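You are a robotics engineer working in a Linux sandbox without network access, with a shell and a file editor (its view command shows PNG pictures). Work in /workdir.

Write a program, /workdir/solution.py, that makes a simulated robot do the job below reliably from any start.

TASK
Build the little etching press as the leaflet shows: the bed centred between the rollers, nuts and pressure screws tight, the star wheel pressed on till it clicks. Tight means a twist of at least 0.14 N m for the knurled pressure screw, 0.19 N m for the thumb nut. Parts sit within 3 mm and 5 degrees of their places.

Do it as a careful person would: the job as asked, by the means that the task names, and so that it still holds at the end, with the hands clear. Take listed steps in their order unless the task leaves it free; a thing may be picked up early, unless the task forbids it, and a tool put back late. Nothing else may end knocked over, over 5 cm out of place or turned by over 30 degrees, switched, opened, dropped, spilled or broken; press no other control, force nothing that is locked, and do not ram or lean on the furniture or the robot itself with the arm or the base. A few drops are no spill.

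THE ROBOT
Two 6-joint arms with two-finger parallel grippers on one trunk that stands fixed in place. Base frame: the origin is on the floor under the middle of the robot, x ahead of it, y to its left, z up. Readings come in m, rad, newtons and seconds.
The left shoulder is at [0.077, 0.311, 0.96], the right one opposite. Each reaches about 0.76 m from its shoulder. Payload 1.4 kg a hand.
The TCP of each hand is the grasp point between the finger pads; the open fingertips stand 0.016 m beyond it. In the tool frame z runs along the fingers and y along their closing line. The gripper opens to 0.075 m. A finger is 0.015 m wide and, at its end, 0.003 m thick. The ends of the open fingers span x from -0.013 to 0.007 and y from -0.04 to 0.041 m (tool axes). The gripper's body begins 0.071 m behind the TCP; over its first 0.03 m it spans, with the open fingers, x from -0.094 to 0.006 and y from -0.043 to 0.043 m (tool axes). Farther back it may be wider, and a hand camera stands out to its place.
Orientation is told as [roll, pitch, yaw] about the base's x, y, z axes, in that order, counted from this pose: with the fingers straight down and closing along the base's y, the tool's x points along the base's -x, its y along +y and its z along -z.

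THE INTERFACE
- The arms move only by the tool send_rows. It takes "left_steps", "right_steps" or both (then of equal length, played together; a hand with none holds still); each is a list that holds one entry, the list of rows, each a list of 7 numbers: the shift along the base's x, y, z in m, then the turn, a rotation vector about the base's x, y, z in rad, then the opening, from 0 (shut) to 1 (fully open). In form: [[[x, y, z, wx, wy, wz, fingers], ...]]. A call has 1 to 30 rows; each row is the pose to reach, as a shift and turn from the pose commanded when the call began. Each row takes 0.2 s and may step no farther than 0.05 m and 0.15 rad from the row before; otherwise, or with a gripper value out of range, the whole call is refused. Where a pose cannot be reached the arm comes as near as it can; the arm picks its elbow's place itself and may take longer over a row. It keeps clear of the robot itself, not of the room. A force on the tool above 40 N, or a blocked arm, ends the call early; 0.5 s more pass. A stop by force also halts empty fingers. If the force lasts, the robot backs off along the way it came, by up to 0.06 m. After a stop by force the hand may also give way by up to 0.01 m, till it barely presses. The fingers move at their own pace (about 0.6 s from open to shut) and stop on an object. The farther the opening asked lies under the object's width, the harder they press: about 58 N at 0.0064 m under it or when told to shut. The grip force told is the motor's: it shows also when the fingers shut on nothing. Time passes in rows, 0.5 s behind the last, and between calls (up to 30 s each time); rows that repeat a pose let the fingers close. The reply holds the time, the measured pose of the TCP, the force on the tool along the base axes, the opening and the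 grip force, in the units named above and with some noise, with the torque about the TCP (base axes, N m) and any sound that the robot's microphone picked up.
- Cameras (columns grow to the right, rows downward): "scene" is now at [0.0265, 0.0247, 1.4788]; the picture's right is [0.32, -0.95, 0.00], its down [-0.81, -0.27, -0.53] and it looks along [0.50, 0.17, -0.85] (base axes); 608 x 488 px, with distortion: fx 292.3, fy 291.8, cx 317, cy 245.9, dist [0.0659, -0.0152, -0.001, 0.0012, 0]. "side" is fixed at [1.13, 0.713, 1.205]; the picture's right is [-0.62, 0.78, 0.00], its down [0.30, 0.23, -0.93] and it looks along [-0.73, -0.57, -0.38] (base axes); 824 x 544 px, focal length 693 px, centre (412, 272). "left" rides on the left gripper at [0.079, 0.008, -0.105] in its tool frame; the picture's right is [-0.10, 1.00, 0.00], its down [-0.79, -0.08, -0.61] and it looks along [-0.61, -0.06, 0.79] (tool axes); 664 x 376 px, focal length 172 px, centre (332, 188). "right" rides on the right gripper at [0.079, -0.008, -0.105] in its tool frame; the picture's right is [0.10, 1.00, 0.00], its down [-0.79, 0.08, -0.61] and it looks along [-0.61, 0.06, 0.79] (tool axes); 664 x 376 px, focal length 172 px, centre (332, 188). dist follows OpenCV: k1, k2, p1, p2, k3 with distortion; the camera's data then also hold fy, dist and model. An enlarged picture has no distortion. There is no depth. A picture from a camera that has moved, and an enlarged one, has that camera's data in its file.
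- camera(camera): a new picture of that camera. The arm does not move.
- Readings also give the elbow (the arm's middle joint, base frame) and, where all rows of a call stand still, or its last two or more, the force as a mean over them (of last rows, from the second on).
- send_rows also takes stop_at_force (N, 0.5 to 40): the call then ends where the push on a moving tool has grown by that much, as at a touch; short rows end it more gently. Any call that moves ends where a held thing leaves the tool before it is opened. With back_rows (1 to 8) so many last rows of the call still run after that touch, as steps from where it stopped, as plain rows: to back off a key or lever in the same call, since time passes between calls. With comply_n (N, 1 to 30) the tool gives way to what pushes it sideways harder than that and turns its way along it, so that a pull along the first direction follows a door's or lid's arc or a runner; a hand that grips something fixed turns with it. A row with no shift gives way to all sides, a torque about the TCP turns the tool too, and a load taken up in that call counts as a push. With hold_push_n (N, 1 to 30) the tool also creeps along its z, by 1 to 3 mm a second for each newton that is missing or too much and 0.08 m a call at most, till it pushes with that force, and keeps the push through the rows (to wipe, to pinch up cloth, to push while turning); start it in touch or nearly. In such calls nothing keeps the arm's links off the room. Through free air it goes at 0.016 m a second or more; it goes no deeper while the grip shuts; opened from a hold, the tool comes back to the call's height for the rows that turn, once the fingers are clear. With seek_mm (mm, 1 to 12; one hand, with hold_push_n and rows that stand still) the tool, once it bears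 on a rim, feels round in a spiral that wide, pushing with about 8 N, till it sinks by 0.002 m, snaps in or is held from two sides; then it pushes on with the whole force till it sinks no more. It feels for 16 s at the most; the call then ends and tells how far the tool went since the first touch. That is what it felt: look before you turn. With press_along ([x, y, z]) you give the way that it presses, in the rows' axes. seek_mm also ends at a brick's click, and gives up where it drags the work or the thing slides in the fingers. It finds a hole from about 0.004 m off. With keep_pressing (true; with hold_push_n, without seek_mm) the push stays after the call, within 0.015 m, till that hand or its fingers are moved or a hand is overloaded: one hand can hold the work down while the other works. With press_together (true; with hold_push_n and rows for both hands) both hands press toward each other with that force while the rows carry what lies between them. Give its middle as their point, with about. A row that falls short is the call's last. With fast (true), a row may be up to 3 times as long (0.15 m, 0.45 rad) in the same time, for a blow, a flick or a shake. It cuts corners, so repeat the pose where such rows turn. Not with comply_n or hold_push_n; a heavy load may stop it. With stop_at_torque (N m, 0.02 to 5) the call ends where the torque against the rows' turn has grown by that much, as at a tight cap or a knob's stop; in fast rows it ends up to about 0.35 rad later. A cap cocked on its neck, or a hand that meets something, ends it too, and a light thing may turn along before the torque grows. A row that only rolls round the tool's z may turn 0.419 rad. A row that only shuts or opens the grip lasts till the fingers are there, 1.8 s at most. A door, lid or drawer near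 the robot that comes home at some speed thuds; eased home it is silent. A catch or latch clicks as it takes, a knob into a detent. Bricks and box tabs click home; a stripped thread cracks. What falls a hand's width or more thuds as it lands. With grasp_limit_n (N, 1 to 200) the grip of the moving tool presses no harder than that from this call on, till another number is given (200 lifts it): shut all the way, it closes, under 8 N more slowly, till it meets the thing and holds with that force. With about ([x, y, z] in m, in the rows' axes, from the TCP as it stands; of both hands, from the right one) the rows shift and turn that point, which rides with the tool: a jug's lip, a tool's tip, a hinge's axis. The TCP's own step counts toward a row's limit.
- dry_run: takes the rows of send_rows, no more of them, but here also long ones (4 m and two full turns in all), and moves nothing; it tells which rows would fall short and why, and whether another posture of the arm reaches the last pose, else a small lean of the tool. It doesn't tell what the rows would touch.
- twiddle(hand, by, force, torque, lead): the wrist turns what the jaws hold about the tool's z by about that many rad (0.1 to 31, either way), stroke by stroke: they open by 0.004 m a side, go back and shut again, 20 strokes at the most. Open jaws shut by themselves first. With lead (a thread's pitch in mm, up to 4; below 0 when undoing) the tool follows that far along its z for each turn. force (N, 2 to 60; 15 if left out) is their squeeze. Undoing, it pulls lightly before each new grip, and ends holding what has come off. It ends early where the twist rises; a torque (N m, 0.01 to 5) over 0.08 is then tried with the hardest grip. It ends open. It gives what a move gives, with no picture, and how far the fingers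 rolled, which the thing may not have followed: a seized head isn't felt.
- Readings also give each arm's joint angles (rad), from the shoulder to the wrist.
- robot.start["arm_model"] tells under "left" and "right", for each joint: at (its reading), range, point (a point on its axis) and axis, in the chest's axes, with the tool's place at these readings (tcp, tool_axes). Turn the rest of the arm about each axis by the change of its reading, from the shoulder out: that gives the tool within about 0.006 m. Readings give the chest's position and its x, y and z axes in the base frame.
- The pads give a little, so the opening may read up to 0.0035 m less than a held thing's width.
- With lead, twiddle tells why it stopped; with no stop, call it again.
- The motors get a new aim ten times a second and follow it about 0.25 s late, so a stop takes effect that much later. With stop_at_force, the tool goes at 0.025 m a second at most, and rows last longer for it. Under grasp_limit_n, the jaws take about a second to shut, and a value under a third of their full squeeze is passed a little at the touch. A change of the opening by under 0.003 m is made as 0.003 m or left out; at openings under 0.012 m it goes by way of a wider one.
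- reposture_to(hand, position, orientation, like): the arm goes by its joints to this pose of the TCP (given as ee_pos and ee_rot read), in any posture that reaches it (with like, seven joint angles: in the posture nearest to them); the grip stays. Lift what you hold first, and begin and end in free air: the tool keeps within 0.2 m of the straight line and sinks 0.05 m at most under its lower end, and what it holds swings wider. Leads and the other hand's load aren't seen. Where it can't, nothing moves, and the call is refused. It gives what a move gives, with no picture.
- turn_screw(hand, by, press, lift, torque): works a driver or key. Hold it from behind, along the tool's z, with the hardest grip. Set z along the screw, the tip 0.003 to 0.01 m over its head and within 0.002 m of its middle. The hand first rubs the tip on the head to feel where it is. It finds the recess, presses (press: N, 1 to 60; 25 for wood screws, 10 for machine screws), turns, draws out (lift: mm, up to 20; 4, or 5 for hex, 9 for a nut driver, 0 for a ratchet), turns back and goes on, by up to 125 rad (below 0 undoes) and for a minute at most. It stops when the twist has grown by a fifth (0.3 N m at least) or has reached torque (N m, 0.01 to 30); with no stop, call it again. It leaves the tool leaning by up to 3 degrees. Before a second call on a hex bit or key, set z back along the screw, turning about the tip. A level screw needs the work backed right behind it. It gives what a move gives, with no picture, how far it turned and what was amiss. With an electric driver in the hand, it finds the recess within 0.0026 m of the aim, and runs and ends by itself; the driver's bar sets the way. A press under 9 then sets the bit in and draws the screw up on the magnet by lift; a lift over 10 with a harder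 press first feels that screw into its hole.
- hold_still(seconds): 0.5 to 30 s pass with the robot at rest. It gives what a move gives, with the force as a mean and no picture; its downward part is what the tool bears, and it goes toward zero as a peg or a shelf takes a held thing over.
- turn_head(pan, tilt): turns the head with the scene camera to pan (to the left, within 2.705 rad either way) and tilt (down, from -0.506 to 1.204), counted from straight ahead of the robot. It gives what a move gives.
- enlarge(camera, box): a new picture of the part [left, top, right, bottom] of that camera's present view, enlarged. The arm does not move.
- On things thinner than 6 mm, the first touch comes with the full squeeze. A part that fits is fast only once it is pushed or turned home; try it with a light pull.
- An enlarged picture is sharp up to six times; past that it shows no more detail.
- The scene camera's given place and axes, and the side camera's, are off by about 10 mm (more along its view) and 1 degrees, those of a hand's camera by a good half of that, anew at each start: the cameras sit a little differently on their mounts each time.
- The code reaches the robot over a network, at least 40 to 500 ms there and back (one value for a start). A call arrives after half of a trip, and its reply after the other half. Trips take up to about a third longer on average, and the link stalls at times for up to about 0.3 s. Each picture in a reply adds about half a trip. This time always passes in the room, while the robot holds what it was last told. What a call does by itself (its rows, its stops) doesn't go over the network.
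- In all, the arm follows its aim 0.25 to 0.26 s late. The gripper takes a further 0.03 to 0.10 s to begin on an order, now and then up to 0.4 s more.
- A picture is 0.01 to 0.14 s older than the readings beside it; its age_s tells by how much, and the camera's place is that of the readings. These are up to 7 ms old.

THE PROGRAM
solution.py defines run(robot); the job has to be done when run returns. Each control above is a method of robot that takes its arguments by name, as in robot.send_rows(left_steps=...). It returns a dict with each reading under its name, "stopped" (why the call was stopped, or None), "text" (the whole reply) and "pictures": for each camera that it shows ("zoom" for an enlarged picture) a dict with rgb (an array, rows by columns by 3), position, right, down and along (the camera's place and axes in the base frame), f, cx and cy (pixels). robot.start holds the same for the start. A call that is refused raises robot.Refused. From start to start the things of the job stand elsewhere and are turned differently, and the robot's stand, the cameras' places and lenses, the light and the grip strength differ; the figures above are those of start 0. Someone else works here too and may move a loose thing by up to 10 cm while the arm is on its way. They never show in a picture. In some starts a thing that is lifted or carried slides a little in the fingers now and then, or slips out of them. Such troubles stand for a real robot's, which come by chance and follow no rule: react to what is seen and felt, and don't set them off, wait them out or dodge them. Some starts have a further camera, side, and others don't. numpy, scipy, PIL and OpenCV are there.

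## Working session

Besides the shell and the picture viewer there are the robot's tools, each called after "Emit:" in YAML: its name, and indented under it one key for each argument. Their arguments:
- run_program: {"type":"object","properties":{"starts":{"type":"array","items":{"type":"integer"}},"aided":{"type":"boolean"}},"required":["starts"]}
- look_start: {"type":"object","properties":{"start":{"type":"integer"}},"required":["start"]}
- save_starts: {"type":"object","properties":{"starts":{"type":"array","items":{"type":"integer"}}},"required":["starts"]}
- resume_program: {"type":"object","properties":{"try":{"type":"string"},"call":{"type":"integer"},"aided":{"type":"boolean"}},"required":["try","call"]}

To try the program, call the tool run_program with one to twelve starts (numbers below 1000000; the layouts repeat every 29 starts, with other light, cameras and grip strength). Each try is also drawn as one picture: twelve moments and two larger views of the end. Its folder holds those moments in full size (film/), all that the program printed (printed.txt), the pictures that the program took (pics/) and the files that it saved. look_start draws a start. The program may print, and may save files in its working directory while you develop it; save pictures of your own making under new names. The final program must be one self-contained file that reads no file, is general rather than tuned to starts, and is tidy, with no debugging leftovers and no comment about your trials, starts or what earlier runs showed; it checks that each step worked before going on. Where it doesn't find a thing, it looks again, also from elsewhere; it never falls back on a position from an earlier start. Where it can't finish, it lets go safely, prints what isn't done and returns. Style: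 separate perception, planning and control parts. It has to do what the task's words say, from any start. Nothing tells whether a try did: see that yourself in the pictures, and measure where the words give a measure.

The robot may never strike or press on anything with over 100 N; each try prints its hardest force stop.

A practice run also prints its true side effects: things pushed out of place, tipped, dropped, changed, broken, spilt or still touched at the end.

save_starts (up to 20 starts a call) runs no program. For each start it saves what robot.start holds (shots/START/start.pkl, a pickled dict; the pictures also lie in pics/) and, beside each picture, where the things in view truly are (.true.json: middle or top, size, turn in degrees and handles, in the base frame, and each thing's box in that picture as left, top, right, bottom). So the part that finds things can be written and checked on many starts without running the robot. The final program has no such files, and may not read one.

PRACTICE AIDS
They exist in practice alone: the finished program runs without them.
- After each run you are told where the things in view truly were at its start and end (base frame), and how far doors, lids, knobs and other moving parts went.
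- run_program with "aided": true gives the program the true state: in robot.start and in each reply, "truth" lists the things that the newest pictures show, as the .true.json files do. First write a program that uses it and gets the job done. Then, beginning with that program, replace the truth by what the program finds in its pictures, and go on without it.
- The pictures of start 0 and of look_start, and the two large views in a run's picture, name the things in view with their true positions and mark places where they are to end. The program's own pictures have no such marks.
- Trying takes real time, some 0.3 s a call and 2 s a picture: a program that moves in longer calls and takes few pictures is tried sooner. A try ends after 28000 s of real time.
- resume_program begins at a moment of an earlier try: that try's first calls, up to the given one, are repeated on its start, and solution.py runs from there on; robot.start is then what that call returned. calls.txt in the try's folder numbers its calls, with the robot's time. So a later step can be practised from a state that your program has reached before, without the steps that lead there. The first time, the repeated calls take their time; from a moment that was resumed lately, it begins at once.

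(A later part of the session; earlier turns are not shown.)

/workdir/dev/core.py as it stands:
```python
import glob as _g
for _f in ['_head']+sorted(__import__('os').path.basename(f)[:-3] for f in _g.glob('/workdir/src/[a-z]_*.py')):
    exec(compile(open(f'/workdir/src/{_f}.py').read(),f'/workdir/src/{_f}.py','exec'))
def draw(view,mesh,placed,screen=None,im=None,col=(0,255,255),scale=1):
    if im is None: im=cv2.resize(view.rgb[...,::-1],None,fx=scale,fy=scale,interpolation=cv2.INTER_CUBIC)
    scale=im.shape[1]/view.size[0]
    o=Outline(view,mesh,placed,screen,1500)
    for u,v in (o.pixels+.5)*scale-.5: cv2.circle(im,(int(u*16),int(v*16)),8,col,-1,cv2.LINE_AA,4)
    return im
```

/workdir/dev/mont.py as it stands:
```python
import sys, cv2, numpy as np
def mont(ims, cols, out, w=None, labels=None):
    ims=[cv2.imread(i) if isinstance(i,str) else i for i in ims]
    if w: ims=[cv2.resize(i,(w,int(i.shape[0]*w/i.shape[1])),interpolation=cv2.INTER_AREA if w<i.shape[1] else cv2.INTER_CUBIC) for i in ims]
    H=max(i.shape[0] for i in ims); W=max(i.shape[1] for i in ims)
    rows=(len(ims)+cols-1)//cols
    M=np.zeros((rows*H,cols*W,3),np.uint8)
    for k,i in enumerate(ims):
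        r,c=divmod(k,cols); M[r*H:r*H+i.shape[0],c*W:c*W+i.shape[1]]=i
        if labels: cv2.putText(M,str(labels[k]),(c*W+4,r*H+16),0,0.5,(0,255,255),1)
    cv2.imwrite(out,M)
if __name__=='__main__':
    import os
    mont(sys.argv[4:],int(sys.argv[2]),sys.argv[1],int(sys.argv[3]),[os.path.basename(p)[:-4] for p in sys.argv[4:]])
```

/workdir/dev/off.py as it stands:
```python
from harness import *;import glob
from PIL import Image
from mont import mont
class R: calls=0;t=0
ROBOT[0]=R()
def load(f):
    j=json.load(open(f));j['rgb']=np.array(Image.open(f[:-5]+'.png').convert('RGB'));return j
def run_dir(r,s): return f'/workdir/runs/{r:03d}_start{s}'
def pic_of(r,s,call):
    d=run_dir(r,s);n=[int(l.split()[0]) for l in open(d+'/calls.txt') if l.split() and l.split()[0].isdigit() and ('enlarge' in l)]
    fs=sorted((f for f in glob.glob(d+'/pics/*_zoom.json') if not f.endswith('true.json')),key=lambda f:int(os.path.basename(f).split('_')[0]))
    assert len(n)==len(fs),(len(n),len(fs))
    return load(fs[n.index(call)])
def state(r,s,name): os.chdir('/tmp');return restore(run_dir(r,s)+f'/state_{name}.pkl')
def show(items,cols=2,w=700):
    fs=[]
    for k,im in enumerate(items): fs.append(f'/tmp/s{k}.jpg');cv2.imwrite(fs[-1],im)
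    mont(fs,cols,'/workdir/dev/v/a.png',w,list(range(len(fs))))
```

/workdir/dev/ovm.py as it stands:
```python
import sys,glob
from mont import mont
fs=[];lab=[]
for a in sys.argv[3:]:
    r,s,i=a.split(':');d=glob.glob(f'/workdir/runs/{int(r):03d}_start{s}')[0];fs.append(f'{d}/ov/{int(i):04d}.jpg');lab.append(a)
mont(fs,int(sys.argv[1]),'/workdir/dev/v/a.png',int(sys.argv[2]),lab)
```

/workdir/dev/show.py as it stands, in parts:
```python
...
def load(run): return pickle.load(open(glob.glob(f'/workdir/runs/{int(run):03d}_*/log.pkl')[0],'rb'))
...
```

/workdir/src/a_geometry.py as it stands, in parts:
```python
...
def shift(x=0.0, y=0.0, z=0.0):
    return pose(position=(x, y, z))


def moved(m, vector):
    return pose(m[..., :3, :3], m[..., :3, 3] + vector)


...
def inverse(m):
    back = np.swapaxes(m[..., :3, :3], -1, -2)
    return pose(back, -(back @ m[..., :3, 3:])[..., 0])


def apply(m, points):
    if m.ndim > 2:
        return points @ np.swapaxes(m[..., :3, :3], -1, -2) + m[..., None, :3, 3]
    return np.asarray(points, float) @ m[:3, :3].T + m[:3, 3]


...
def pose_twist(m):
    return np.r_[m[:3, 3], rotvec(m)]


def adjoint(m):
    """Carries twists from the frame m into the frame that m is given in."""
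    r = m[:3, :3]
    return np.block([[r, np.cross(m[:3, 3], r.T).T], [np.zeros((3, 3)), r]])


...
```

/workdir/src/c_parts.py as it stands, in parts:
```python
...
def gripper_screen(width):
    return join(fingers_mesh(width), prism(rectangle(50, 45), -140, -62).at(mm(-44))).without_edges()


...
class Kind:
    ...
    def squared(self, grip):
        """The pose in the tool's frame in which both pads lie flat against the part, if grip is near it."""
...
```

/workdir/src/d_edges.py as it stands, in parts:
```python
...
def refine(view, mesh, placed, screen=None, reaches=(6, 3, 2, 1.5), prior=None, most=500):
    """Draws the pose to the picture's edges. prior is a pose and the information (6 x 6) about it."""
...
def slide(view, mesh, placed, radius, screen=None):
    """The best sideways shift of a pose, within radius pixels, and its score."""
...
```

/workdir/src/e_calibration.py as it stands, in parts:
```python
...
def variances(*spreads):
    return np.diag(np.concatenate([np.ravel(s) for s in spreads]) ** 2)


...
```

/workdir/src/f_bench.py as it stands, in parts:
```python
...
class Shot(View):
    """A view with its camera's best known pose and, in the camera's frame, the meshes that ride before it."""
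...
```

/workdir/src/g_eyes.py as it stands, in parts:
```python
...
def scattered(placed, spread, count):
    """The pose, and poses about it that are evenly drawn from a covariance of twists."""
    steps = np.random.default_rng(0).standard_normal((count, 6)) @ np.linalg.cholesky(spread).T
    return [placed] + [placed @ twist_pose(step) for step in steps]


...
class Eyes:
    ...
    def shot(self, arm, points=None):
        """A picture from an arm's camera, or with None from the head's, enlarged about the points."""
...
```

```bash
cd /workdir/dev; python ovm.py 2 800 39:0:159 39:0:160; cat st.py | head -40; python st.py bridge 35 39 | cut -c1-220
```

```text
import sys,re,glob
kind=sys.argv[1]
for run in sys.argv[2:]:
  for d in sorted(glob.glob(f'/workdir/runs/{int(run):03d}_*')):
    cur=None;out=[]
    for l in open(d+'/log.txt'):
        t=l[l.find(']')+2:].strip()
        if t.startswith('TRANSFER'): cur=t;
        if not cur or kind not in cur: continue
        if t.startswith('TRANSFER'): out.append('\n'+d[-12:]+' '+' '.join(t.split()[-7:][:2])+' '+t.split()[-1][:2]+':')
        v=re.findall(r'\[([^\]]*)\]',t)
        if t.startswith('dip') and (kind not in('nut','screw') or t.startswith('dip 0')): a=[float(x) for x in v[0].split(',')];out.append(' (%.1f %.1f %.1f y%.0f)'%(a[0],a[1],a[2],a[5]))
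        if t.startswith(('lower','seen')): out.append('>%.0f'%float(v[0].split(',')[2]))
        if t.startswith('MISHAP'): out.append(' M')
        if t.startswith('DONE'): out.append(' OK')
    print(''.join(out),end='')
print()

s/035_start0 TRANSFER bridge 40: (-2.0 0.4 11.6 y3)>1 OK
s/035_start0 left 0.612 50:
s/035_start0 TRANSFER bridge 25: (-1.5 1.6 19.6 y-1)>19 (-1.1 1.3 19.2 y5)>-0 OK
/035_start13 TRANSFER bridge 50: (-0.3 -0.4 17.4 y-2)>17 (0.5 -0.4 19.4 y-3)>18 (2.9 0.1 19.7 y-0)>12 (0.0 0.5 18.1 y-3)>19 (0.8 -1.0 18.9 y-3)>22 M (0.6 0.5 18.5 y4)>21 (0.4 0.0 21.0 y-5)>22 (1.9 -0.0 20.1 y-3)>18 (1.3 
/035_start17 left 0.308 50:
/035_start17 TRANSFER bridge 50: (-0.6 -0.7 18.2 y-5)>14 (-1.5 -0.2 18.1 y8)>20 (1.5 -0.1 18.1 y-2)>19 (-0.3 1.1 18.1 y3)>20 (-1.1 -2.1 16.8 y-3)>13 M (-0.3 -0.1 20.3 y-1)>21 (-1.1 -0.7 20.0 y-8)>20 (0.9 -0.5 18.4 y-4)>1
s/035_start3 TRANSFER bridge 40: (-0.3 0.2 14.6 y-5)>3 OK
s/035_start3 TRANSFER bridge 50: (-0.8 -1.8 15.8 y-4)>5 OK
s/035_start8 TRANSFER bridge 45: (-0.7 0.6 14.2 y4)>1 OK
s/035_start8 TRANSFER bridge 50: (-0.2 -0.1 14.8 y0)>4 OK
s/039_start0 TRANSFER bridge 40: M
s/039_start0 TRANSFER bridge 40: (1.5 -1.1 22.5 y0) (3.6 0.3 23.3 y6) (1.2 -0.4 21.5 y-1) (3.1 -0.7 22.0 y-1) (2.2 -0.7 22.3 y-0) (2.8 -2.0 22.6 y-0) (0.3 -0.8 22.8 y1) (3.8 0.3 22.7 y5) M (1.1 0.7 22.1 y4) (1.5 0.3 22.6
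s/039_start0 left 0.605 50:
s/039_start0 TRANSFER bridge 25: (-0.6 -0.6 13.6 y-3)>3 OK
s/039_start1 TRANSFER bridge 40: (0.3 -0.6 15.5 y-6)>2 OK
s/039_start1 TRANSFER bridge 45: (0.1 -0.5 14.3 y1)>2 OK
/039_start13 TRANSFER bridge 45: (0.4 0.3 22.1 y3) (2.4 0.3 23.1 y3)>3 M OK
/039_start13 left 0.383 50:
/039_start13 TRANSFER bridge 45: (0.6 -0.5 17.6 y1)>2 OK
/039_start17 left 0.288 50:
/039_start17 TRANSFER bridge 45: (0.1 -0.4 17.7 y1)>-1 OK
/039_start17 left 0.210 50: M
/039_start17 bridge left 5.:
/039_start17 TRANSFER bridge 45: (0.1 -0.4 12.7 y3)>1 OK
s/039_start9 TRANSFER bridge 45: M
s/039_start9 TRANSFER bridge 45: (0.3 -0.8 16.4 y2)>3 OK
s/039_start9 left 0.156 50: M
s/039_start9 TRANSFER bridge 45: (-0.0 -0.2 17.3 y-6)>4 OK
```

View /workdir/dev/v/a.png

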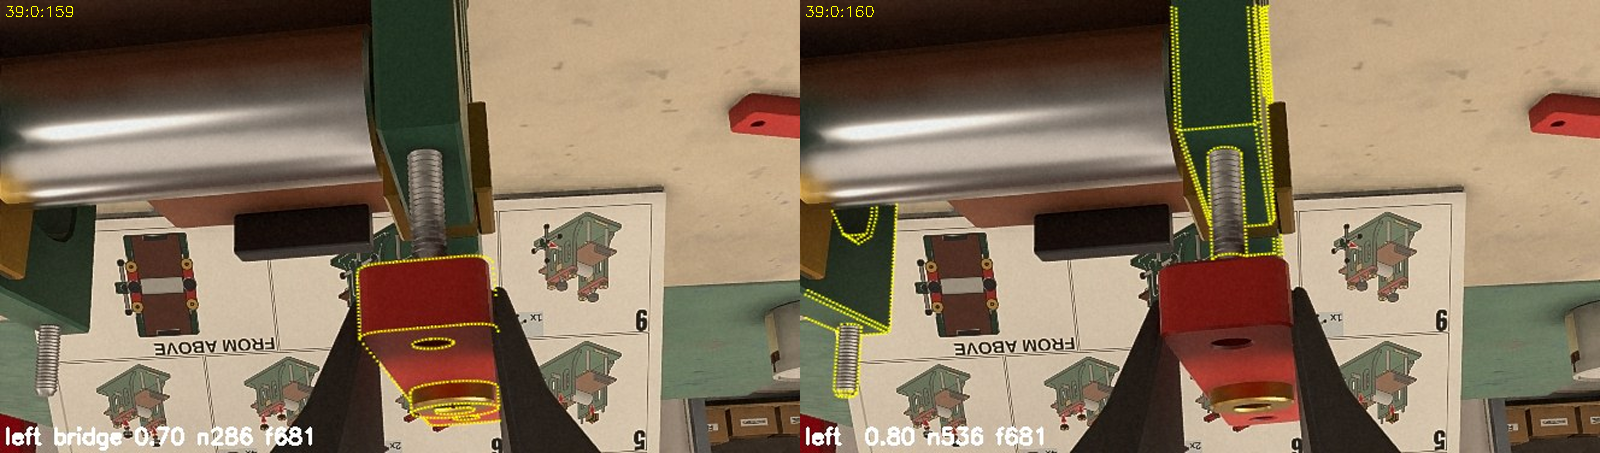

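```bash
cd /workdir; cat src/d_edges.py; cat src/e_calibration.py
```

```text
# ======================================================================================
# Perception: pictures, and fitting a mesh to the edges in them
# ======================================================================================
class View:
    """A picture without distortion and the pose that its camera is said to have."""

    def __init__(self, picture):
        self.rgb = np.ascontiguousarray(picture["rgb"])
        self.f, self.centre = float(picture["f"]), np.array([picture["cx"], picture["cy"]], float) - 0.5
        axes = np.column_stack([picture["right"], picture["down"], picture["along"]])
        self.told = pose(Rotation.from_matrix(axes).as_matrix(), picture["position"])
        self.size = np.array(self.rgb.shape[1::-1])
        self._tones = {}

    def tones(self, blur):
        """The picture on a scale that gives dark and light parts a like contrast."""
        if blur not in self._tones:
            smooth = cv2.GaussianBlur(self.rgb.astype(np.float32), (0, 0), blur)
            self._tones[blur] = np.log(smooth + 30)
        return self._tones[blur]

    def project(self, points):
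        return points[..., :2] / np.maximum(points[..., 2:], 1e-3) * self.f + self.centre

    def rays(self, pixels):
        xy = (np.asarray(pixels, float) - self.centre) / self.f
        return np.concatenate([xy, np.ones(xy.shape[:-1] + (1,))], -1)

    def holds(self, pixels, border=0):
        return ((pixels >= border) & (pixels <= self.size - 1 - border)).all(-1)


def hidden(points, mesh, slack=0.0008):
    """Which points lie behind the mesh; both are given in the camera's frame."""
    front = ((mesh.normals * mesh.corners[:, 0]).sum(1) < 0) & (mesh.corners[:, :, 2].max(1) > 0.005)
    a, b, c = mesh.corners[front].transpose(1, 0, 2)
    volume = (np.cross(a, b) * c).sum(1)
    solid = np.abs(volume) > 1e-14
    a, b, c, volume, signs = a[solid], b[solid], c[solid], volume[solid, None], mesh.signs[front][solid]
    nearer = (points * (1 - slack / np.linalg.norm(points, axis=1, keepdims=True)) + [3e-6, 2e-6, 0])
    nearer = nearer.astype(np.float32)
    u, v, w = (nearer @ (np.cross(p, q) / volume).astype(np.float32).T for p, q in ((b, c), (c, a), (a, b)))
    return ((u > 0) & (v > 0) & (w > 0) & (u + v + w > 1)) @ signs.astype(np.float32) > 0.5


class Outline:
    """Points on the visible edges of a mesh at a pose in the camera's frame."""

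    def __init__(self, view, mesh, placed, screen=None, most=500):
        local = mesh.at(placed)
        sight = local.ends.mean(1)
        facing = -(local.sides * sight[:, None]).sum(2) / np.linalg.norm(sight, axis=1, keepdims=True)
        rim = (facing[:, 0] > 0) != (facing[:, 1] > 0)
        shown = np.flatnonzero((rim | (mesh.sharp & (facing.min(1) > 0))) & (local.ends[:, :, 2].min(1) > 0.02))
        pixels = view.project(local.ends[shown])
        inside = ((pixels.max(1) > 0) & (pixels.min(1) < view.size)).all(1)
        shown, pixels = shown[inside], pixels[inside]
        lengths = np.minimum(np.linalg.norm(pixels[:, 1] - pixels[:, 0], axis=1), 1500)
        run = np.r_[0, np.cumsum(lengths)]
        solid = local if screen is None else join(local, screen)
        spacing = max(3.0, run[-1] / (6 * most))
        marks = np.arange(spacing / 2, run[-1], spacing)
        k = np.searchsorted(run, marks, side="right") - 1
        share = ((marks - run[k]) / lengths[k])[:, None]
        ends = mesh.ends[shown[k]]
        points = ends[:, 0] + share * (ends[:, 1] - ends[:, 0])
        seen = apply(placed, points)
        keep = np.flatnonzero(view.holds(view.project(seen), 4))
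        keep = keep[::max(1, len(keep) // (2 * most))]
        keep = keep[~hidden(seen[keep], solid)]
        along = (pixels[k, 1] - pixels[k, 0])[keep] / lengths[k][keep, None]
        self.points, self.across = points[keep], np.c_[-along[:, 1], along[:, 0]]
        self.edge, self.share, self.rim = shown[k][keep], share[keep], rim[shown[k]][keep]
        self.pixels = view.project(seen[keep])

    def __len__(self):
        return len(self.points)


EDGE_FAINT, EDGE_CLEAR, MESH_ACCURACY = 0.012, 0.06, 0.00016


def edge_profiles(view, pixels, across, span, blur):
    """The strength of the colour change along each point's normal, at offsets -span .. span."""
    offsets = np.arange(-span - 1, span + 2, dtype=np.float32)
    grid = pixels[:, None] + across[:, None] * offsets[:, None]
    along = np.c_[across[:, 1], -across[:, 0]][:, None]
    colours = sum(cv2.remap(view.tones(blur), (grid + s * along).astype(np.float32), None, cv2.INTER_LINEAR,
                            borderMode=cv2.BORDER_REPLICATE) for s in (-1.5, 0, 1.5)) / 3
    return np.linalg.norm(colours[:, 2:] - colours[:, :-2], axis=2) / 2


def nearest_edges(view, pixels, across, reach):
    """For each point the offset of the likeliest edge about reach pixels around it, and its clearness."""
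    span = int(2.5 * reach + 2)
    strength = edge_profiles(view, pixels, across, span, 0.9 if reach < 5 else 1.4)
    before, here, after = strength[:, :-2], strength[:, 1:-1], strength[:, 2:]
    peak = (here >= before) & (here > after) & (here > EDGE_FAINT)
    offsets = np.arange(-span + 1, span) + 0.5 * (before - after) / np.minimum(before - 2 * here + after, -1e-6)
    clearness = peak * here / (here + EDGE_CLEAR)
    best = (clearness * np.exp(-0.5 * (np.clip(offsets, -span, span) / reach) ** 2)).argmax(1)
    rows = np.arange(len(best))
    return np.clip(offsets[rows, best], -span, span), clearness[rows, best]


class Fit:
    """A pose in the camera's frame, how well the picture bears it out, and how firmly it is fixed."""

    def __init__(self, placed, score=0.0, count=0, information=None):
        self.placed, self.score, self.count, self.information = placed, score, count, information

    def evidence(self, chance=0.3):
        """How many more points lie on edges than would by chance."""
        return (self.score - chance) * self.count


def refine(view, mesh, placed, screen=None, reaches=(6, 3, 2, 1.5), prior=None, most=500):
    """Draws the pose to the picture's edges. prior is a pose and the information (6 x 6) about it."""
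    centre, belief = prior or (placed, np.diag(1 / np.array([0.03] * 3 + [0.3] * 3) ** 2))
    for reach in reaches:
        outline = Outline(view, mesh, placed, screen, most)
        if len(outline) < 12:
            return Fit(placed)
        offsets, clearness = nearest_edges(view, outline.pixels, outline.across, reach)
        goal = (outline.pixels * outline.across).sum(1) + offsets
        noise = max(0.4 * reach, 0.6) * math.sqrt(max(len(outline) / 40, 1))
        for _ in range(3):
            seen = apply(placed, outline.points)
            miss = goal - (view.project(seen) * outline.across).sum(1)
            slope = np.c_[outline.across, -(outline.across * seen[:, :2]).sum(1) / seen[:, 2]]
            slope = (slope * view.f / seen[:, 2:]) @ placed[:3, :3]
            jacobian = np.c_[slope, np.cross(outline.points, slope)]
            weighted = jacobian.T * (clearness / (1 + (miss / (0.6 * reach)) ** 2) / noise ** 2)
            information = weighted @ jacobian
            pull = weighted @ miss + belief @ pose_twist(inverse(placed) @ centre)
            placed = placed @ twist_pose(np.linalg.solve(information + belief, pull))
    tolerance = np.maximum(1.0, MESH_ACCURACY * view.f / seen[:, 2])
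    agreement = np.minimum(clearness / 0.35, 1) * np.exp(-0.5 * (miss / tolerance) ** 2)
    return Fit(placed, float(agreement.mean()), len(outline), information)


def oriented_edges(view, step):
    """Eight maps, shrunk by step, of how clear an edge of each direction is at each place."""
    key = ("oriented", step)
    if key not in view._tones:
        tones = view.tones(max(0.9, 0.45 * step))[::step, ::step]
        dx, dy = (cv2.Sobel(tones, -1, i, 1 - i, ksize=3) / 8 for i in (1, 0))
        xx, xy, yy = (dx * dx).sum(2), (dx * dy).sum(2), (dy * dy).sum(2)
        strength, direction = np.sqrt(xx + yy), 0.5 * np.arctan2(2 * xy, xx - yy)
        clearness = strength ** 2 / (strength ** 2 + EDGE_CLEAR ** 2)
        view._tones[key] = np.stack([clearness * (np.cos(direction - k * math.pi / 8) ** 6 - 0.2)
                                     for k in range(8)])
    return view._tones[key]


def slide(view, mesh, placed, radius, screen=None):
    """The best sideways shift of a pose, within radius pixels, and its score."""
    outline = Outline(view, mesh, placed, screen, 120)
    if len(outline) < 12:
        return placed, -1.0
    extent = np.ptp(outline.pixels, axis=0).max()
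    step = int(np.clip(extent / 70, 1, 4))
    span = int(radius / step) + 1
    maps = np.pad(oriented_edges(view, step), ((0, 0), (span, span + 1), (span, span + 1)))
    bins = np.round(np.arctan2(outline.across[:, 1], outline.across[:, 0]) * 8 / math.pi).astype(int) % 8
    cells = np.round(outline.pixels / step).astype(int)
    total = sum(maps[k, v:v + 2 * span + 1, u:u + 2 * span + 1] for k, (u, v) in zip(bins, cells)) / len(outline)
    v, u = np.unravel_index(total.argmax(), total.shape)
    middle = outline.pixels.mean(0)
    before, after = view.rays([middle, middle + step * np.array([u - span, v - span])])
    return pose(rot(turn_onto(before, after))) @ placed, float(total.max())


def search(view, mesh, guesses, radius, screen=None, prior=None, tries=3):
    """The best fit from several guesses, each of which may be radius metres off sideways.

    prior, if given, makes a prior for refine from a pose."""
    slid = sorted((slide(view, mesh, g, radius * view.f / g[2, 3], screen) for g in guesses), key=lambda s: -s[1])
    fits = [refine(view, mesh, placed, screen, (6, 4, 3, 2, 1.5, 1.5), prior and prior(placed))
            for placed, _ in slid[:tries]]
    return max(fits, key=Fit.evidence)
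# ======================================================================================
# Perception: where the arms and the cameras truly are
# ======================================================================================
def variances(*spreads):
    return np.diag(np.concatenate([np.ravel(s) for s in spreads]) ** 2)


JOINT_SPREAD, MOUNT_SPREAD = [0.008, 0.012, 0.015, 0.06, 0.025, 0.06], [0.006, 0.006, 0.013] + [0.012] * 3
ARM_SPREAD = JOINT_SPREAD + MOUNT_SPREAD + [0.003] * 3 + [0.015] * 3
FINGER_PLAY = variances([0.0003] * 3, [0.004] * 3)
USUAL_TABLE_HEIGHT = 0.75
CAMERA_PLAY = {"scene": variances([0.0002] * 3, [0.0004] * 3), "hand": variances([0.0008] * 3, [0.003] * 3)}


class Calibration:
    """A Kalman filter over the errors of both arms and of the three cameras, and over the stand's pose."""
    SLOTS = {"left": slice(0, 18), "right": slice(18, 36), "scene": slice(36, 42), "stand": slice(42, 46)}

    def __init__(self, start):
        self.mounts = {hand: inverse(read_pose(start, hand)) @ View(start["pictures"][hand]).told for hand in HANDS}
        self.state = np.r_[np.zeros(44), USUAL_TABLE_HEIGHT, 0]
        self.covariance = variances(ARM_SPREAD, ARM_SPREAD, [0.01, 0.01, 0.022], [0.018] * 3, np.zeros(4))

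    def _slot(self, name, state):
        return (self.state if state is None else state)[self.SLOTS[name]]

    def chain(self, hand, state=None):
        errors = self._slot(hand, state)
        return Chain(hand, errors[:6].copy(), errors[12:])

    def mount(self, hand, state=None):
        return self.mounts[hand] @ twist_pose(self._slot(hand, state)[6:12])

    def posture(self, hand, told):
        """The joint readings that go with the pose told for a hand's camera."""
        return joint_angles(hand, told @ inverse(self.mounts[hand]))

    def camera(self, name, told, state=None):
        if name == "scene":
            return told @ twist_pose(self._slot(name, state))
        return self.chain(name, state).tool(self.posture(name, told)) @ self.mount(name, state)

    def stand(self, state=None):
        return flat_pose(*self._slot("stand", state))

    def doubt_stand(self, spreads, at=None):
        """Widens what is believed of the stand's x, y, z and yaw, about a new pose if one is given."""
        slot = self.SLOTS["stand"]
        if at is not None:
            self.state[slot] = np.r_[at[:3, 3], wrap(yaw_of(at), math.pi)]
        self.covariance[slot, slot] += variances(spreads)

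    def pin_stand(self):
        """Takes the stand's present pose as the frame that all later errors are counted in."""
        slot, p = self.SLOTS["stand"], self.covariance
        self.covariance = p - p[:, slot] @ np.linalg.pinv(p[slot, slot]) @ p[slot]

    def foresee(self, predict, play, state=None):
        """The pose in a camera's frame that predict makes of the state, its slopes and its covariance."""
        state = self.state if state is None else state
        placed = predict(state)
        back = inverse(placed)
        changes = np.array([back @ predict(state + 1e-6 * e) for e in np.eye(len(state))]) / 1e-6
        slopes = changes[:, (0, 1, 2, 2, 0, 1), (3, 3, 3, 1, 2, 0)].T
        return placed, slopes, slopes @ self.covariance @ slopes.T + adjoint(back) @ play @ adjoint(back).T

    def absorb(self, predict, play, fit):
        """Takes in a fit that was made under the prior from foresee."""
        state = self.state
        for _ in range(3):
            placed, slopes, spread = self.foresee(predict, play, state)
            gain = self.covariance @ slopes.T @ np.linalg.inv(spread)
            state = self.state + gain @ (pose_twist(inverse(placed) @ fit.placed) + slopes @ (state - self.state))
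        left = np.linalg.inv(np.linalg.inv(spread) + fit.information)
        self.state, self.covariance = state, self.covariance - gain @ (spread - left) @ gain.T
```

```bash
cd /workdir/dev; cat > t1.py <<'E'
from off import *
b=state(39,0,'mishap402');w=b.worker;arm=w.arms['left'];cal=w.calibration
for call in (403,417,430):
    mount=cal.mount('left');shot=Shot(pic_of(39,0,call),'left',cal,[gripper_screen(arm.width).at(inverse(mount))])
    grip=BRIDGE.squared(arm.grip);carry=adjoint(inverse(grip)@shift(*PINCH));spread=carry@GRIP_PLAY@carry.T
    placed=inverse(mount)@grip
    for k in range(-3,4):
        g=moved(placed,0.02*k*apply(placed,BRIDGE.middle));t=time.time()
        f=refine(shot,BRIDGE.mesh,g,shot.near[0],(8,6,4,3,2,1.5,1.5),(placed,np.linalg.inv(4*spread)))
        g=placed@shift(k*.002)
        f2=refine(shot,BRIDGE.mesh,g,shot.near[0],(8,6,4,3,2,1.5,1.5),(placed,np.linalg.inv(4*spread)))
        print(call,k,'%.2f %d'%(f.score,f.count),(pose_twist(inverse(placed)@f.placed)*1000).round(1),'| %.2f %d'%(f2.score,f2.count),(pose_twist(inverse(placed)@f2.placed)*1000).round(1),'%.2f'%(time.time()-t))
E
python t1.py
```

```text
403 -3 0.67 389 [ 2.1 -0.7  0.8 -4.6  4.2 21.5] | 0.68 395 [  1.2  -0.9   0.6 -12.7   5.6  -2.8] 0.04
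403 -2 0.67 390 [ 1.9 -0.7  0.8 -5.7  4.6 19.6] | 0.67 394 [  1.3  -0.9   0.6 -13.1   5.6  -2.9] 0.03
403 -1 0.67 395 [  1.2  -0.9   0.6 -11.8   5.8  -1.9] | 0.68 394 [  1.2  -0.9   0.6 -13.6   5.8  -2.4] 0.04
403 0 0.68 394 [  1.2  -0.9   0.6 -13.7   5.7  -2.7] | 0.68 394 [  1.2  -0.9   0.6 -13.7   5.7  -2.7] 0.03
403 1 0.67 394 [  1.2  -0.9   0.6 -13.3   5.8  -2.4] | 0.68 394 [  1.2  -0.9   0.6 -13.2   5.7  -2.4] 0.03
403 2 0.67 396 [  1.2  -0.9   0.6 -13.3   5.9  -2.1] | 0.53 385 [ 2.6 -0.8  0.4 -4.5 -5.1 22.1] 0.03
403 3 0.67 392 [  1.2  -0.9   0.6 -14.3   5.9  -2.5] | 0.53 385 [ -3.2   0.1  -1.  -25.5   6.6   2.5] 0.03
417 -3 0.66 288 [ 1.6 -0.8  0.7 -2.8  4.6 23.7] | 0.70 291 [ 0.9 -0.9  0.5 -6.6  5.8  2.7] 0.03
417 -2 0.67 288 [ 0.9 -0.9  0.5 -5.6  5.9 22.9] | 0.70 291 [ 0.7 -0.9  0.5 -7.6  6.1  2.8] 0.03
417 -1 0.69 295 [ 0.5 -0.9  0.4 -7.2  6.4  3.1] | 0.70 290 [ 0.7 -0.9  0.5 -6.9  6.2  3.6] 0.03
417 0 0.69 293 [ 0.5 -0.9  0.4 -7.1  6.4  3.1] | 0.69 293 [ 0.5 -0.9  0.4 -7.1  6.4  3.1] 0.03
417 1 0.69 295 [ 0.5 -0.9  0.4 -8.   6.5  3.3] | 0.69 293 [ 0.5 -0.9  0.4 -7.2  6.4  2.6] 0.03
417 2 0.70 290 [ 0.7 -0.9  0.5 -6.5  6.2  3.6] | 0.66 292 [ 0.5 -0.9  0.4 -6.2  6.3 21.2] 0.03
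417 3 0.69 290 [ 0.6 -0.9  0.5 -6.9  6.3  3.5] | 0.54 287 [ 0.6  0.2 -0.2 -9.  -5.   1.7] 0.03
430 -3 0.68 296 [ 1.9 -0.8  1.1 -1.9 11.2 24.2] | 0.71 298 [ 1.  -0.9  0.9 -4.5 12.7  0.2] 0.03
430 -2 0.68 295 [ 0.8 -0.8  0.9 -6.7 13.1 21.8] | 0.71 298 [ 1.  -0.9  0.9 -5.1 12.7  0.4] 0.03
430 -1 0.70 299 [ 0.4 -1.   0.8 -6.9 13.6  3.6] | 0.71 295 [ 0.9 -1.   0.9 -5.6 12.9  2. ] 0.03
430 0 0.71 298 [ 1.  -0.9  0.9 -5.2 12.8  0.8] | 0.71 298 [ 1.  -0.9  0.9 -5.2 12.8  0.8] 0.03
430 1 0.71 297 [ 0.9 -0.9  0.9 -6.8 13.   1.3] | 0.60 294 [ 1.8 -0.9  0.6  6.4  2.5 -1.6] 0.03
430 2 0.58 308 [ 1.3 -0.8  0.5  6.3  2.7 -1. ] | 0.61 283 [  1.    0.1  -0.2 -10.3  -7.9   3.4] 0.03
430 3 0.55 289 [-0.1 -0.6  0.1  0.7  3.4 -0.7] | 0.62 288 [ 2.   0.1 -0.1 -5.8 -9.8  4.9] 0.03
```

```bash
cd /workdir/dev; cat > t1.py <<'E'
from off import *
b=state(39,0,'mishap402');w=b.worker;arm=w.arms['left'];cal=w.calibration
ims=[]
for call in (403,):
    mount=cal.mount('left');shot=Shot(pic_of(39,0,call),'left',cal,[gripper_screen(arm.width).at(inverse(mount))])
    grip=BRIDGE.squared(arm.grip);carry=adjoint(inverse(grip)@shift(*PINCH));spread=carry@GRIP_PLAY@carry.T
    placed=inverse(mount)@grip
    R=[]
    for g in scattered(placed,2*spread,150):
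        f=refine(shot,BRIDGE.mesh,g,shot.near[0],(8,6,4,3,2,1.5,1.5),(placed,np.linalg.inv(4*spread)));R.append(f)
    R.sort(key=lambda f:-f.score)
    for f in R[:40:4]: print(call,'%.2f %d'%(f.score,f.count),(pose_twist(inverse(placed)@f.placed)*1000).round(1))
    for f in (R[0],refine(shot,BRIDGE.mesh,placed,shot.near[0],(8,6,4,3,2,1.5,1.5),(placed,np.linalg.inv(spread)))): ims.append(draw(shot,BRIDGE.mesh,f.placed,shot.near[0])[:,200:-200])
show(ims,2,700)
E
python t1.py
```

```text
403 0.71 402 [ 1.9 -1.1  0.8 -4.6  4.3 -6.8]
403 0.68 395 [  1.3  -0.9   0.6 -12.7   5.6  -2.8]
403 0.67 395 [  1.2  -0.9   0.6 -12.3   5.8  -2.2]
403 0.66 385 [ 1.7 -0.7  0.7 -6.4  4.9 18.5]
403 0.65 419 [  2.1   1.   -1.1   7.6 -30.5  -8.9]
403 0.62 404 [  2.2   0.8  -1.1   5.4 -30.7 -14.7]
403 0.61 388 [ -3.2   0.8  -2.7   4.3 -34.1 -16.5]
403 0.58 362 [  1.8   0.7  -2.6   4.5 -55.4  -2.9]
403 0.56 330 [   0.7   -0.6   -6.3   -6.3 -113.3   -0.8]
403 0.55 497 [  3.2   0.8  12.1  11.3 212.4  -6.4]
```

View /workdir/dev/v/a.png

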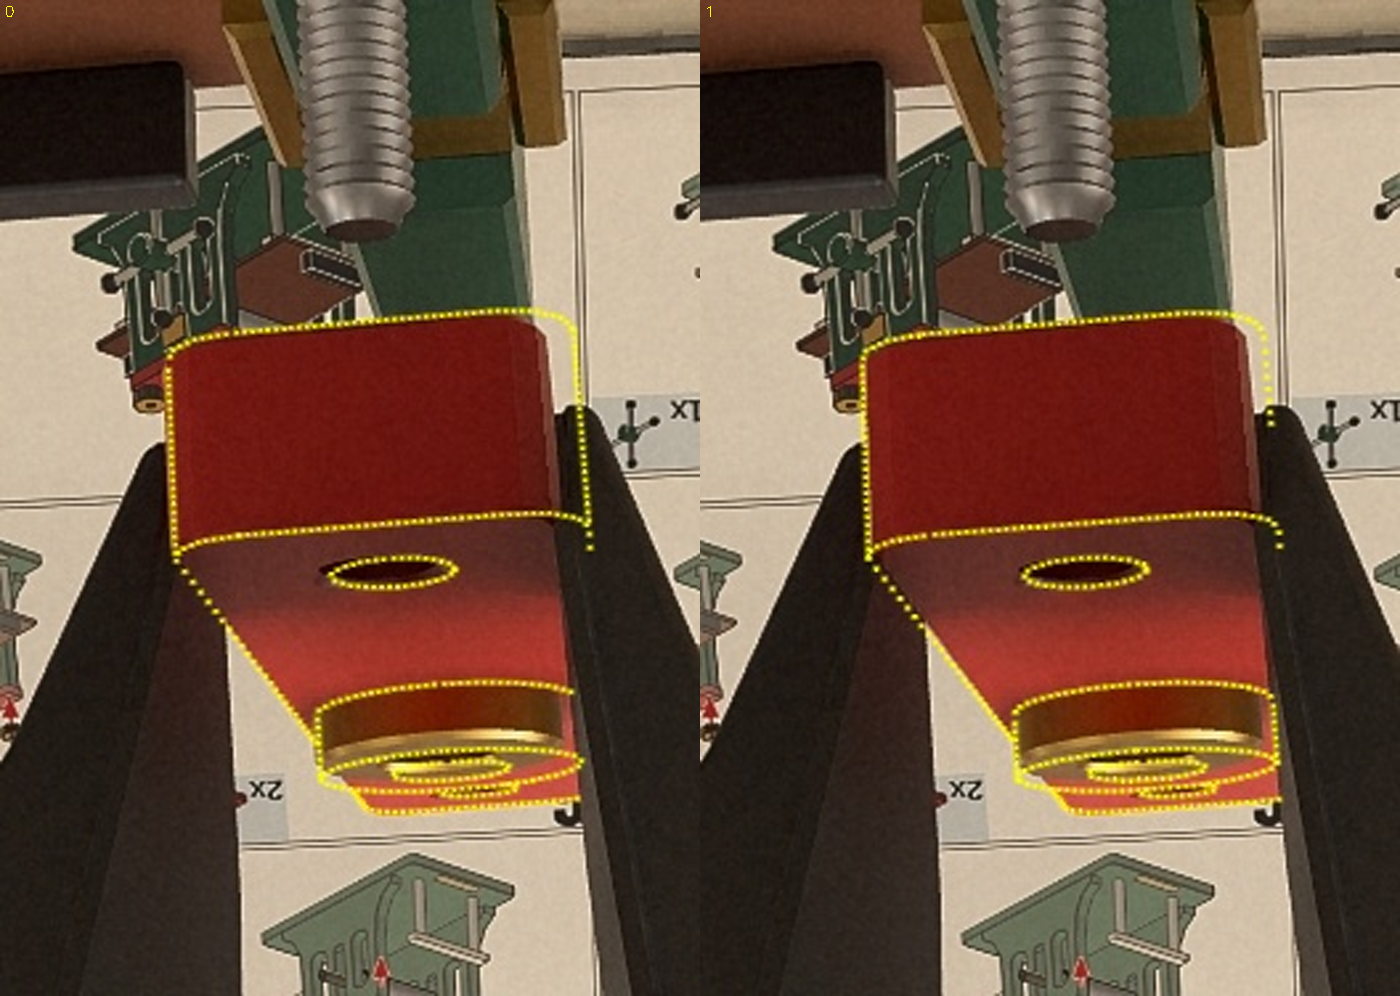

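```bash
cd /workdir/dev; cat > t1.py <<'E'
from off import *
b=state(39,0,'mishap402');w=b.worker;arm=w.arms['left'];cal=w.calibration
ims=[]
for call in (403,):
    mount=cal.mount('left');shot=Shot(pic_of(39,0,call),'left',cal,[gripper_screen(arm.width).at(inverse(mount))])
    grip=BRIDGE.squared(arm.grip);carry=adjoint(inverse(grip)@shift(*PINCH));spread=carry@GRIP_PLAY@carry.T
    placed=inverse(mount)@grip
    print(inverse(placed)[:3,3],apply(inverse(grip),PINCH))
    R=[]
    for k in range(0,11):
        g=moved(placed,0.01*k*apply(placed,BRIDGE.middle))
        g,_=slide(shot,BRIDGE.mesh,g,20,shot.near[0])
        f=refine(shot,BRIDGE.mesh,g,shot.near[0],(4,3,2,1.5,1.5),(g,np.linalg.inv(variances([.0002,.003,.003],[.03,.08,.03]))));R.append(f)
        print(call,k,'%.2f %d'%(f.score,f.count),(pose_twist(inverse(placed)@f.placed)*1000).round(1))
    for f in (R[4],R[6]): ims.append(draw(shot,BRIDGE.mesh,f.placed,shot.near[0])[80:330,220:-220])
show(ims,2,600)
E
python t1.py; cp v/a.png v/b.png; python ovm.py 2 700 39:0:111 39:0:112 39:0:113 39:0:105
```

```text
[ 0.17672126 -0.01200261  0.04211343] [3.97157076e-02 4.08289634e-12 1.00533615e-02]
403 0 0.65 393 [  0.   -0.8   0.4 -16.6   8.1  -0.8]
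403 1 0.67 388 [-1.8 -0.6  0.1 -8.8  9.3  3.4]
403 2 0.62 384 [-3.5 -0.4 -0.2 -5.8 11.6  5.6]
403 3 0.56 376 [ -5.2   0.2  -1.2 -18.7   4.3  -2.9]
403 4 0.58 412 [-6.9  1.  -2.   5.4 -5.4 -9.5]
403 5 0.64 413 [-8.8  1.1 -2.4  8.2 -3.1 -9.8]
403 6 0.66 429 [-10.5   1.2  -2.7  11.3  -0.6  -7.8]
403 7 0.64 430 [-12.2   1.2  -2.9  10.3   2.2  -7.6]
403 8 0.58 416 [-13.9   1.2  -3.4   5.7   1.1  -8. ]
403 9 0.55 396 [-15.7   1.1  -3.9  -0.9  -0.   -9.2]
403 10 0.49 338 [-17.5   0.5  -4.5  -0.8  -2.4   7.2]
```

View /workdir/dev/v/b.png

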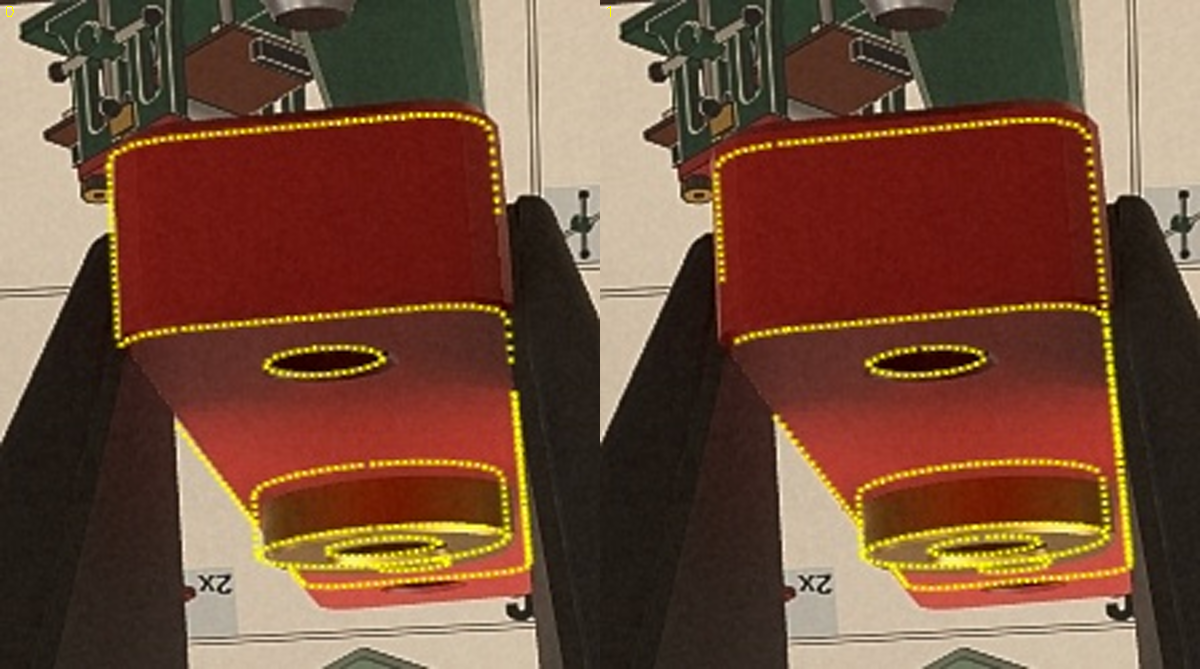

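View /workdir/dev/v/a.png

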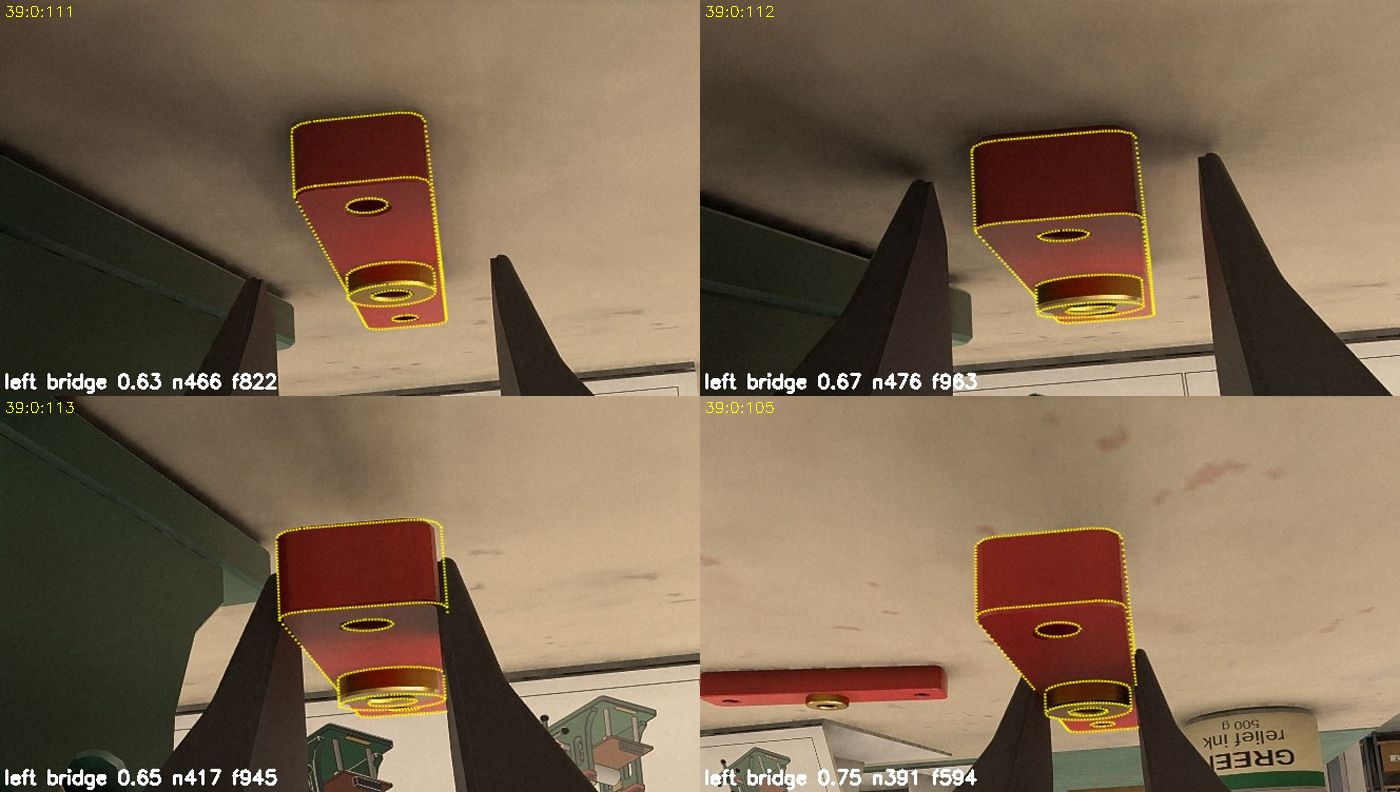

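```bash
cd /workdir/dev; sed -n 1,101p ../src/b_mesh.py | sed -n 30,101p; cat pfit.py | head -50; python - <<'E'
import json,glob
for t in json.load(open(glob.glob('/workdir/shots/0/pics/*scene.true.json')[0])): print({k:t[k] for k in t if k in('name','size')}) if isinstance(t,dict) else print(t)
E
```

```text
    walls /= np.linalg.norm(walls, axis=2, keepdims=True) + 1e-15
    if hole:
        walls = -walls
    count = rings.shape[1]
    corners = [np.stack([a, b, c], 2).reshape(-1, 3, 3), np.stack([a, c, d], 2).reshape(-1, 3, 3)]
    normals = [walls.reshape(-1, 3)] * 2
    signs = [np.ones(2 * len(normals[0]))]
    caps = []
    for k, way in ((0, -1), (-1, 1)):
        centre = np.tile(rings[k].mean(0), (count, 1))
        fan = np.cross(rings[k] - centre, after[k] - centre)
        up = unit(fan.sum(0))
        caps.append(np.tile(way * up, (1, count, 1)))
        corners.append(np.stack([centre, rings[k], after[k]], 1))
        normals.append(caps[-1][0])
        signs.append(np.sign(fan @ up) * (-1 if hole else 1))
    faces = np.concatenate([caps[0], walls, caps[1]])
    ends = np.concatenate([np.stack([rings, after], 2), np.stack([a, d], 2)]).reshape(-1, 2, 3)
    sides = np.concatenate([np.stack([faces[:-1], faces[1:]], 2),
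                            np.stack([np.roll(walls, 1, axis=1), walls], 2)]).reshape(-1, 2, 3)
    sharp = (sides[:, 0] * sides[:, 1]).sum(1) < math.cos(crease * DEG)
    return Mesh(np.concatenate(corners), np.concatenate(normals), np.concatenate(signs), ends, sides, sharp)


def inset(outline, by):
    outline = np.asarray(outline, float)
    along = np.roll(outline, -1, axis=0) - outline
    inward = np.c_[-along[:, 1], along[:, 0]] / np.linalg.norm(along, axis=1, keepdims=True)
    before = np.roll(inward, 1, axis=0)
    return outline + by * (inward + before) / (1 + (inward * before).sum(1, keepdims=True))


def prism(outline, low, high, bevel=0.0, hole=False):
    """A counter-clockwise outline drawn out along z, with bevelled rims. Sizes are in mm."""
    by = -bevel if hole else bevel
    layers = [(by, low), (0, low + bevel), (0, high - bevel), (by, high)] if bevel else [(0, low), (0, high)]
    return loft([np.c_[inset(outline, i), np.full(len(outline), z)] / 1000 for i, z in layers], hole)


def arc(x, y, radius, first, last, steps):
    angles = np.linspace(first, last, steps + 1) * DEG
    return [(x + radius * math.cos(a), y + radius * math.sin(a)) for a in angles]


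def rectangle(half_x, half_y, radius=0.0, steps=3):
    signs = ((1, 1), (-1, 1), (-1, -1), (1, -1))
    if not radius:
        return [(i * half_x, j * half_y) for i, j in signs]
    return [p for k, (i, j) in enumerate(signs)
            for p in arc(i * (half_x - radius), j * (half_y - radius), radius, 90 * k, 90 * k + 90, steps)]


def lathe(profile, sides=24, hole=False):
    """The (radius, z) profile turned about z. Sizes are in mm."""
    angles = np.arange(sides) * 2 * math.pi / sides
    grow = 2 / (1 + math.cos(math.pi / sides))
    return loft([np.c_[grow * r * np.cos(angles), grow * r * np.sin(angles), np.full(sides, z)] / 1000
                 for r, z in profile], hole)


def ball(radius):
    return lathe([(radius * math.cos(a), radius * math.sin(a)) for a in np.linspace(-80, 80, 8) * DEG], 14)


def mm(x=0.0, y=0.0, z=0.0):
    return shift(x / 1000, y / 1000, z / 1000)


Z_TO_Y = pose(rot_x(-math.pi / 2))
Z_TO_X = pose(rot_y(math.pi / 2))
UPRIGHT = pose(rot_x(math.pi / 2))
HALF_TURN = pose(rot_z(math.pi))
from core import *
from scipy.sparse import lil_matrix
def pfit(fn,P,views,poses,fixed=(),iters=(3,3,2,2,1.5,1.5),screens=None,sig=2.0):
    P=dict(P);keys=[k for k in P if k not in fixed];P0=dict(P);poses=list(poses)
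    for reach in iters:
        mesh=fn(P);pert=[fn({**P,k:P[k]+0.05}) for k in keys]
        n=len(keys);H=np.zeros((n+6*len(views),)*2);g=np.zeros(len(H));sc=[]
        for i,v in enumerate(views):
            scr=screens[i] if screens else None
            f=refine(v,mesh,poses[i],scr,(reach,),most=1200);poses[i]=f.placed;sc.append(round(f.score,2))
            o=Outline(v,mesh,poses[i],scr,1200);off,cl=nearest_edges(v,o.pixels,o.across,reach)
            seen=apply(poses[i],o.points);sl=np.c_[o.across,-(o.across*seen[:,:2]).sum(1)/seen[:,2]];sl=(sl*v.f/seen[:,2:])@poses[i][:3,:3]
            J=[((m.ends[o.edge,0]+o.share*(m.ends[o.edge,1]-m.ends[o.edge,0])-o.points)*sl).sum(1)/0.05 for m in pert]
            J=np.c_[np.array(J).T,sl,np.cross(o.points,sl)];w=cl/(1+(off/(0.6*reach))**2)/4
            idx=np.r_[:n,n+6*i:n+6*i+6];H[np.ix_(idx,idx)]+=(J.T*w)@J;g[idx]+=(J.T*w)@off
        H[range(n),range(n)]+=1/sig**2;g[:n]+=np.array([P0[k]-P[k] for k in keys])/sig**2
        H[range(n,len(H)),range(n,len(H))]+=100
        d=np.linalg.solve(H,g);sd=np.sqrt(np.diag(np.linalg.inv(H)))
        for j,k in enumerate(keys): P[k]+=d[j]
        for i in range(len(views)): poses[i]=poses[i]@twist_pose(d[n+6*i:n+6*i+6])
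    print(sc);print(', '.join(f"{k}={P[k]:.2f}"+(f"(~{sd[j]:.1f})" if sd[j]>.25 else '') for j,k in enumerate(keys)))
    return P,poses
time_s
things
```

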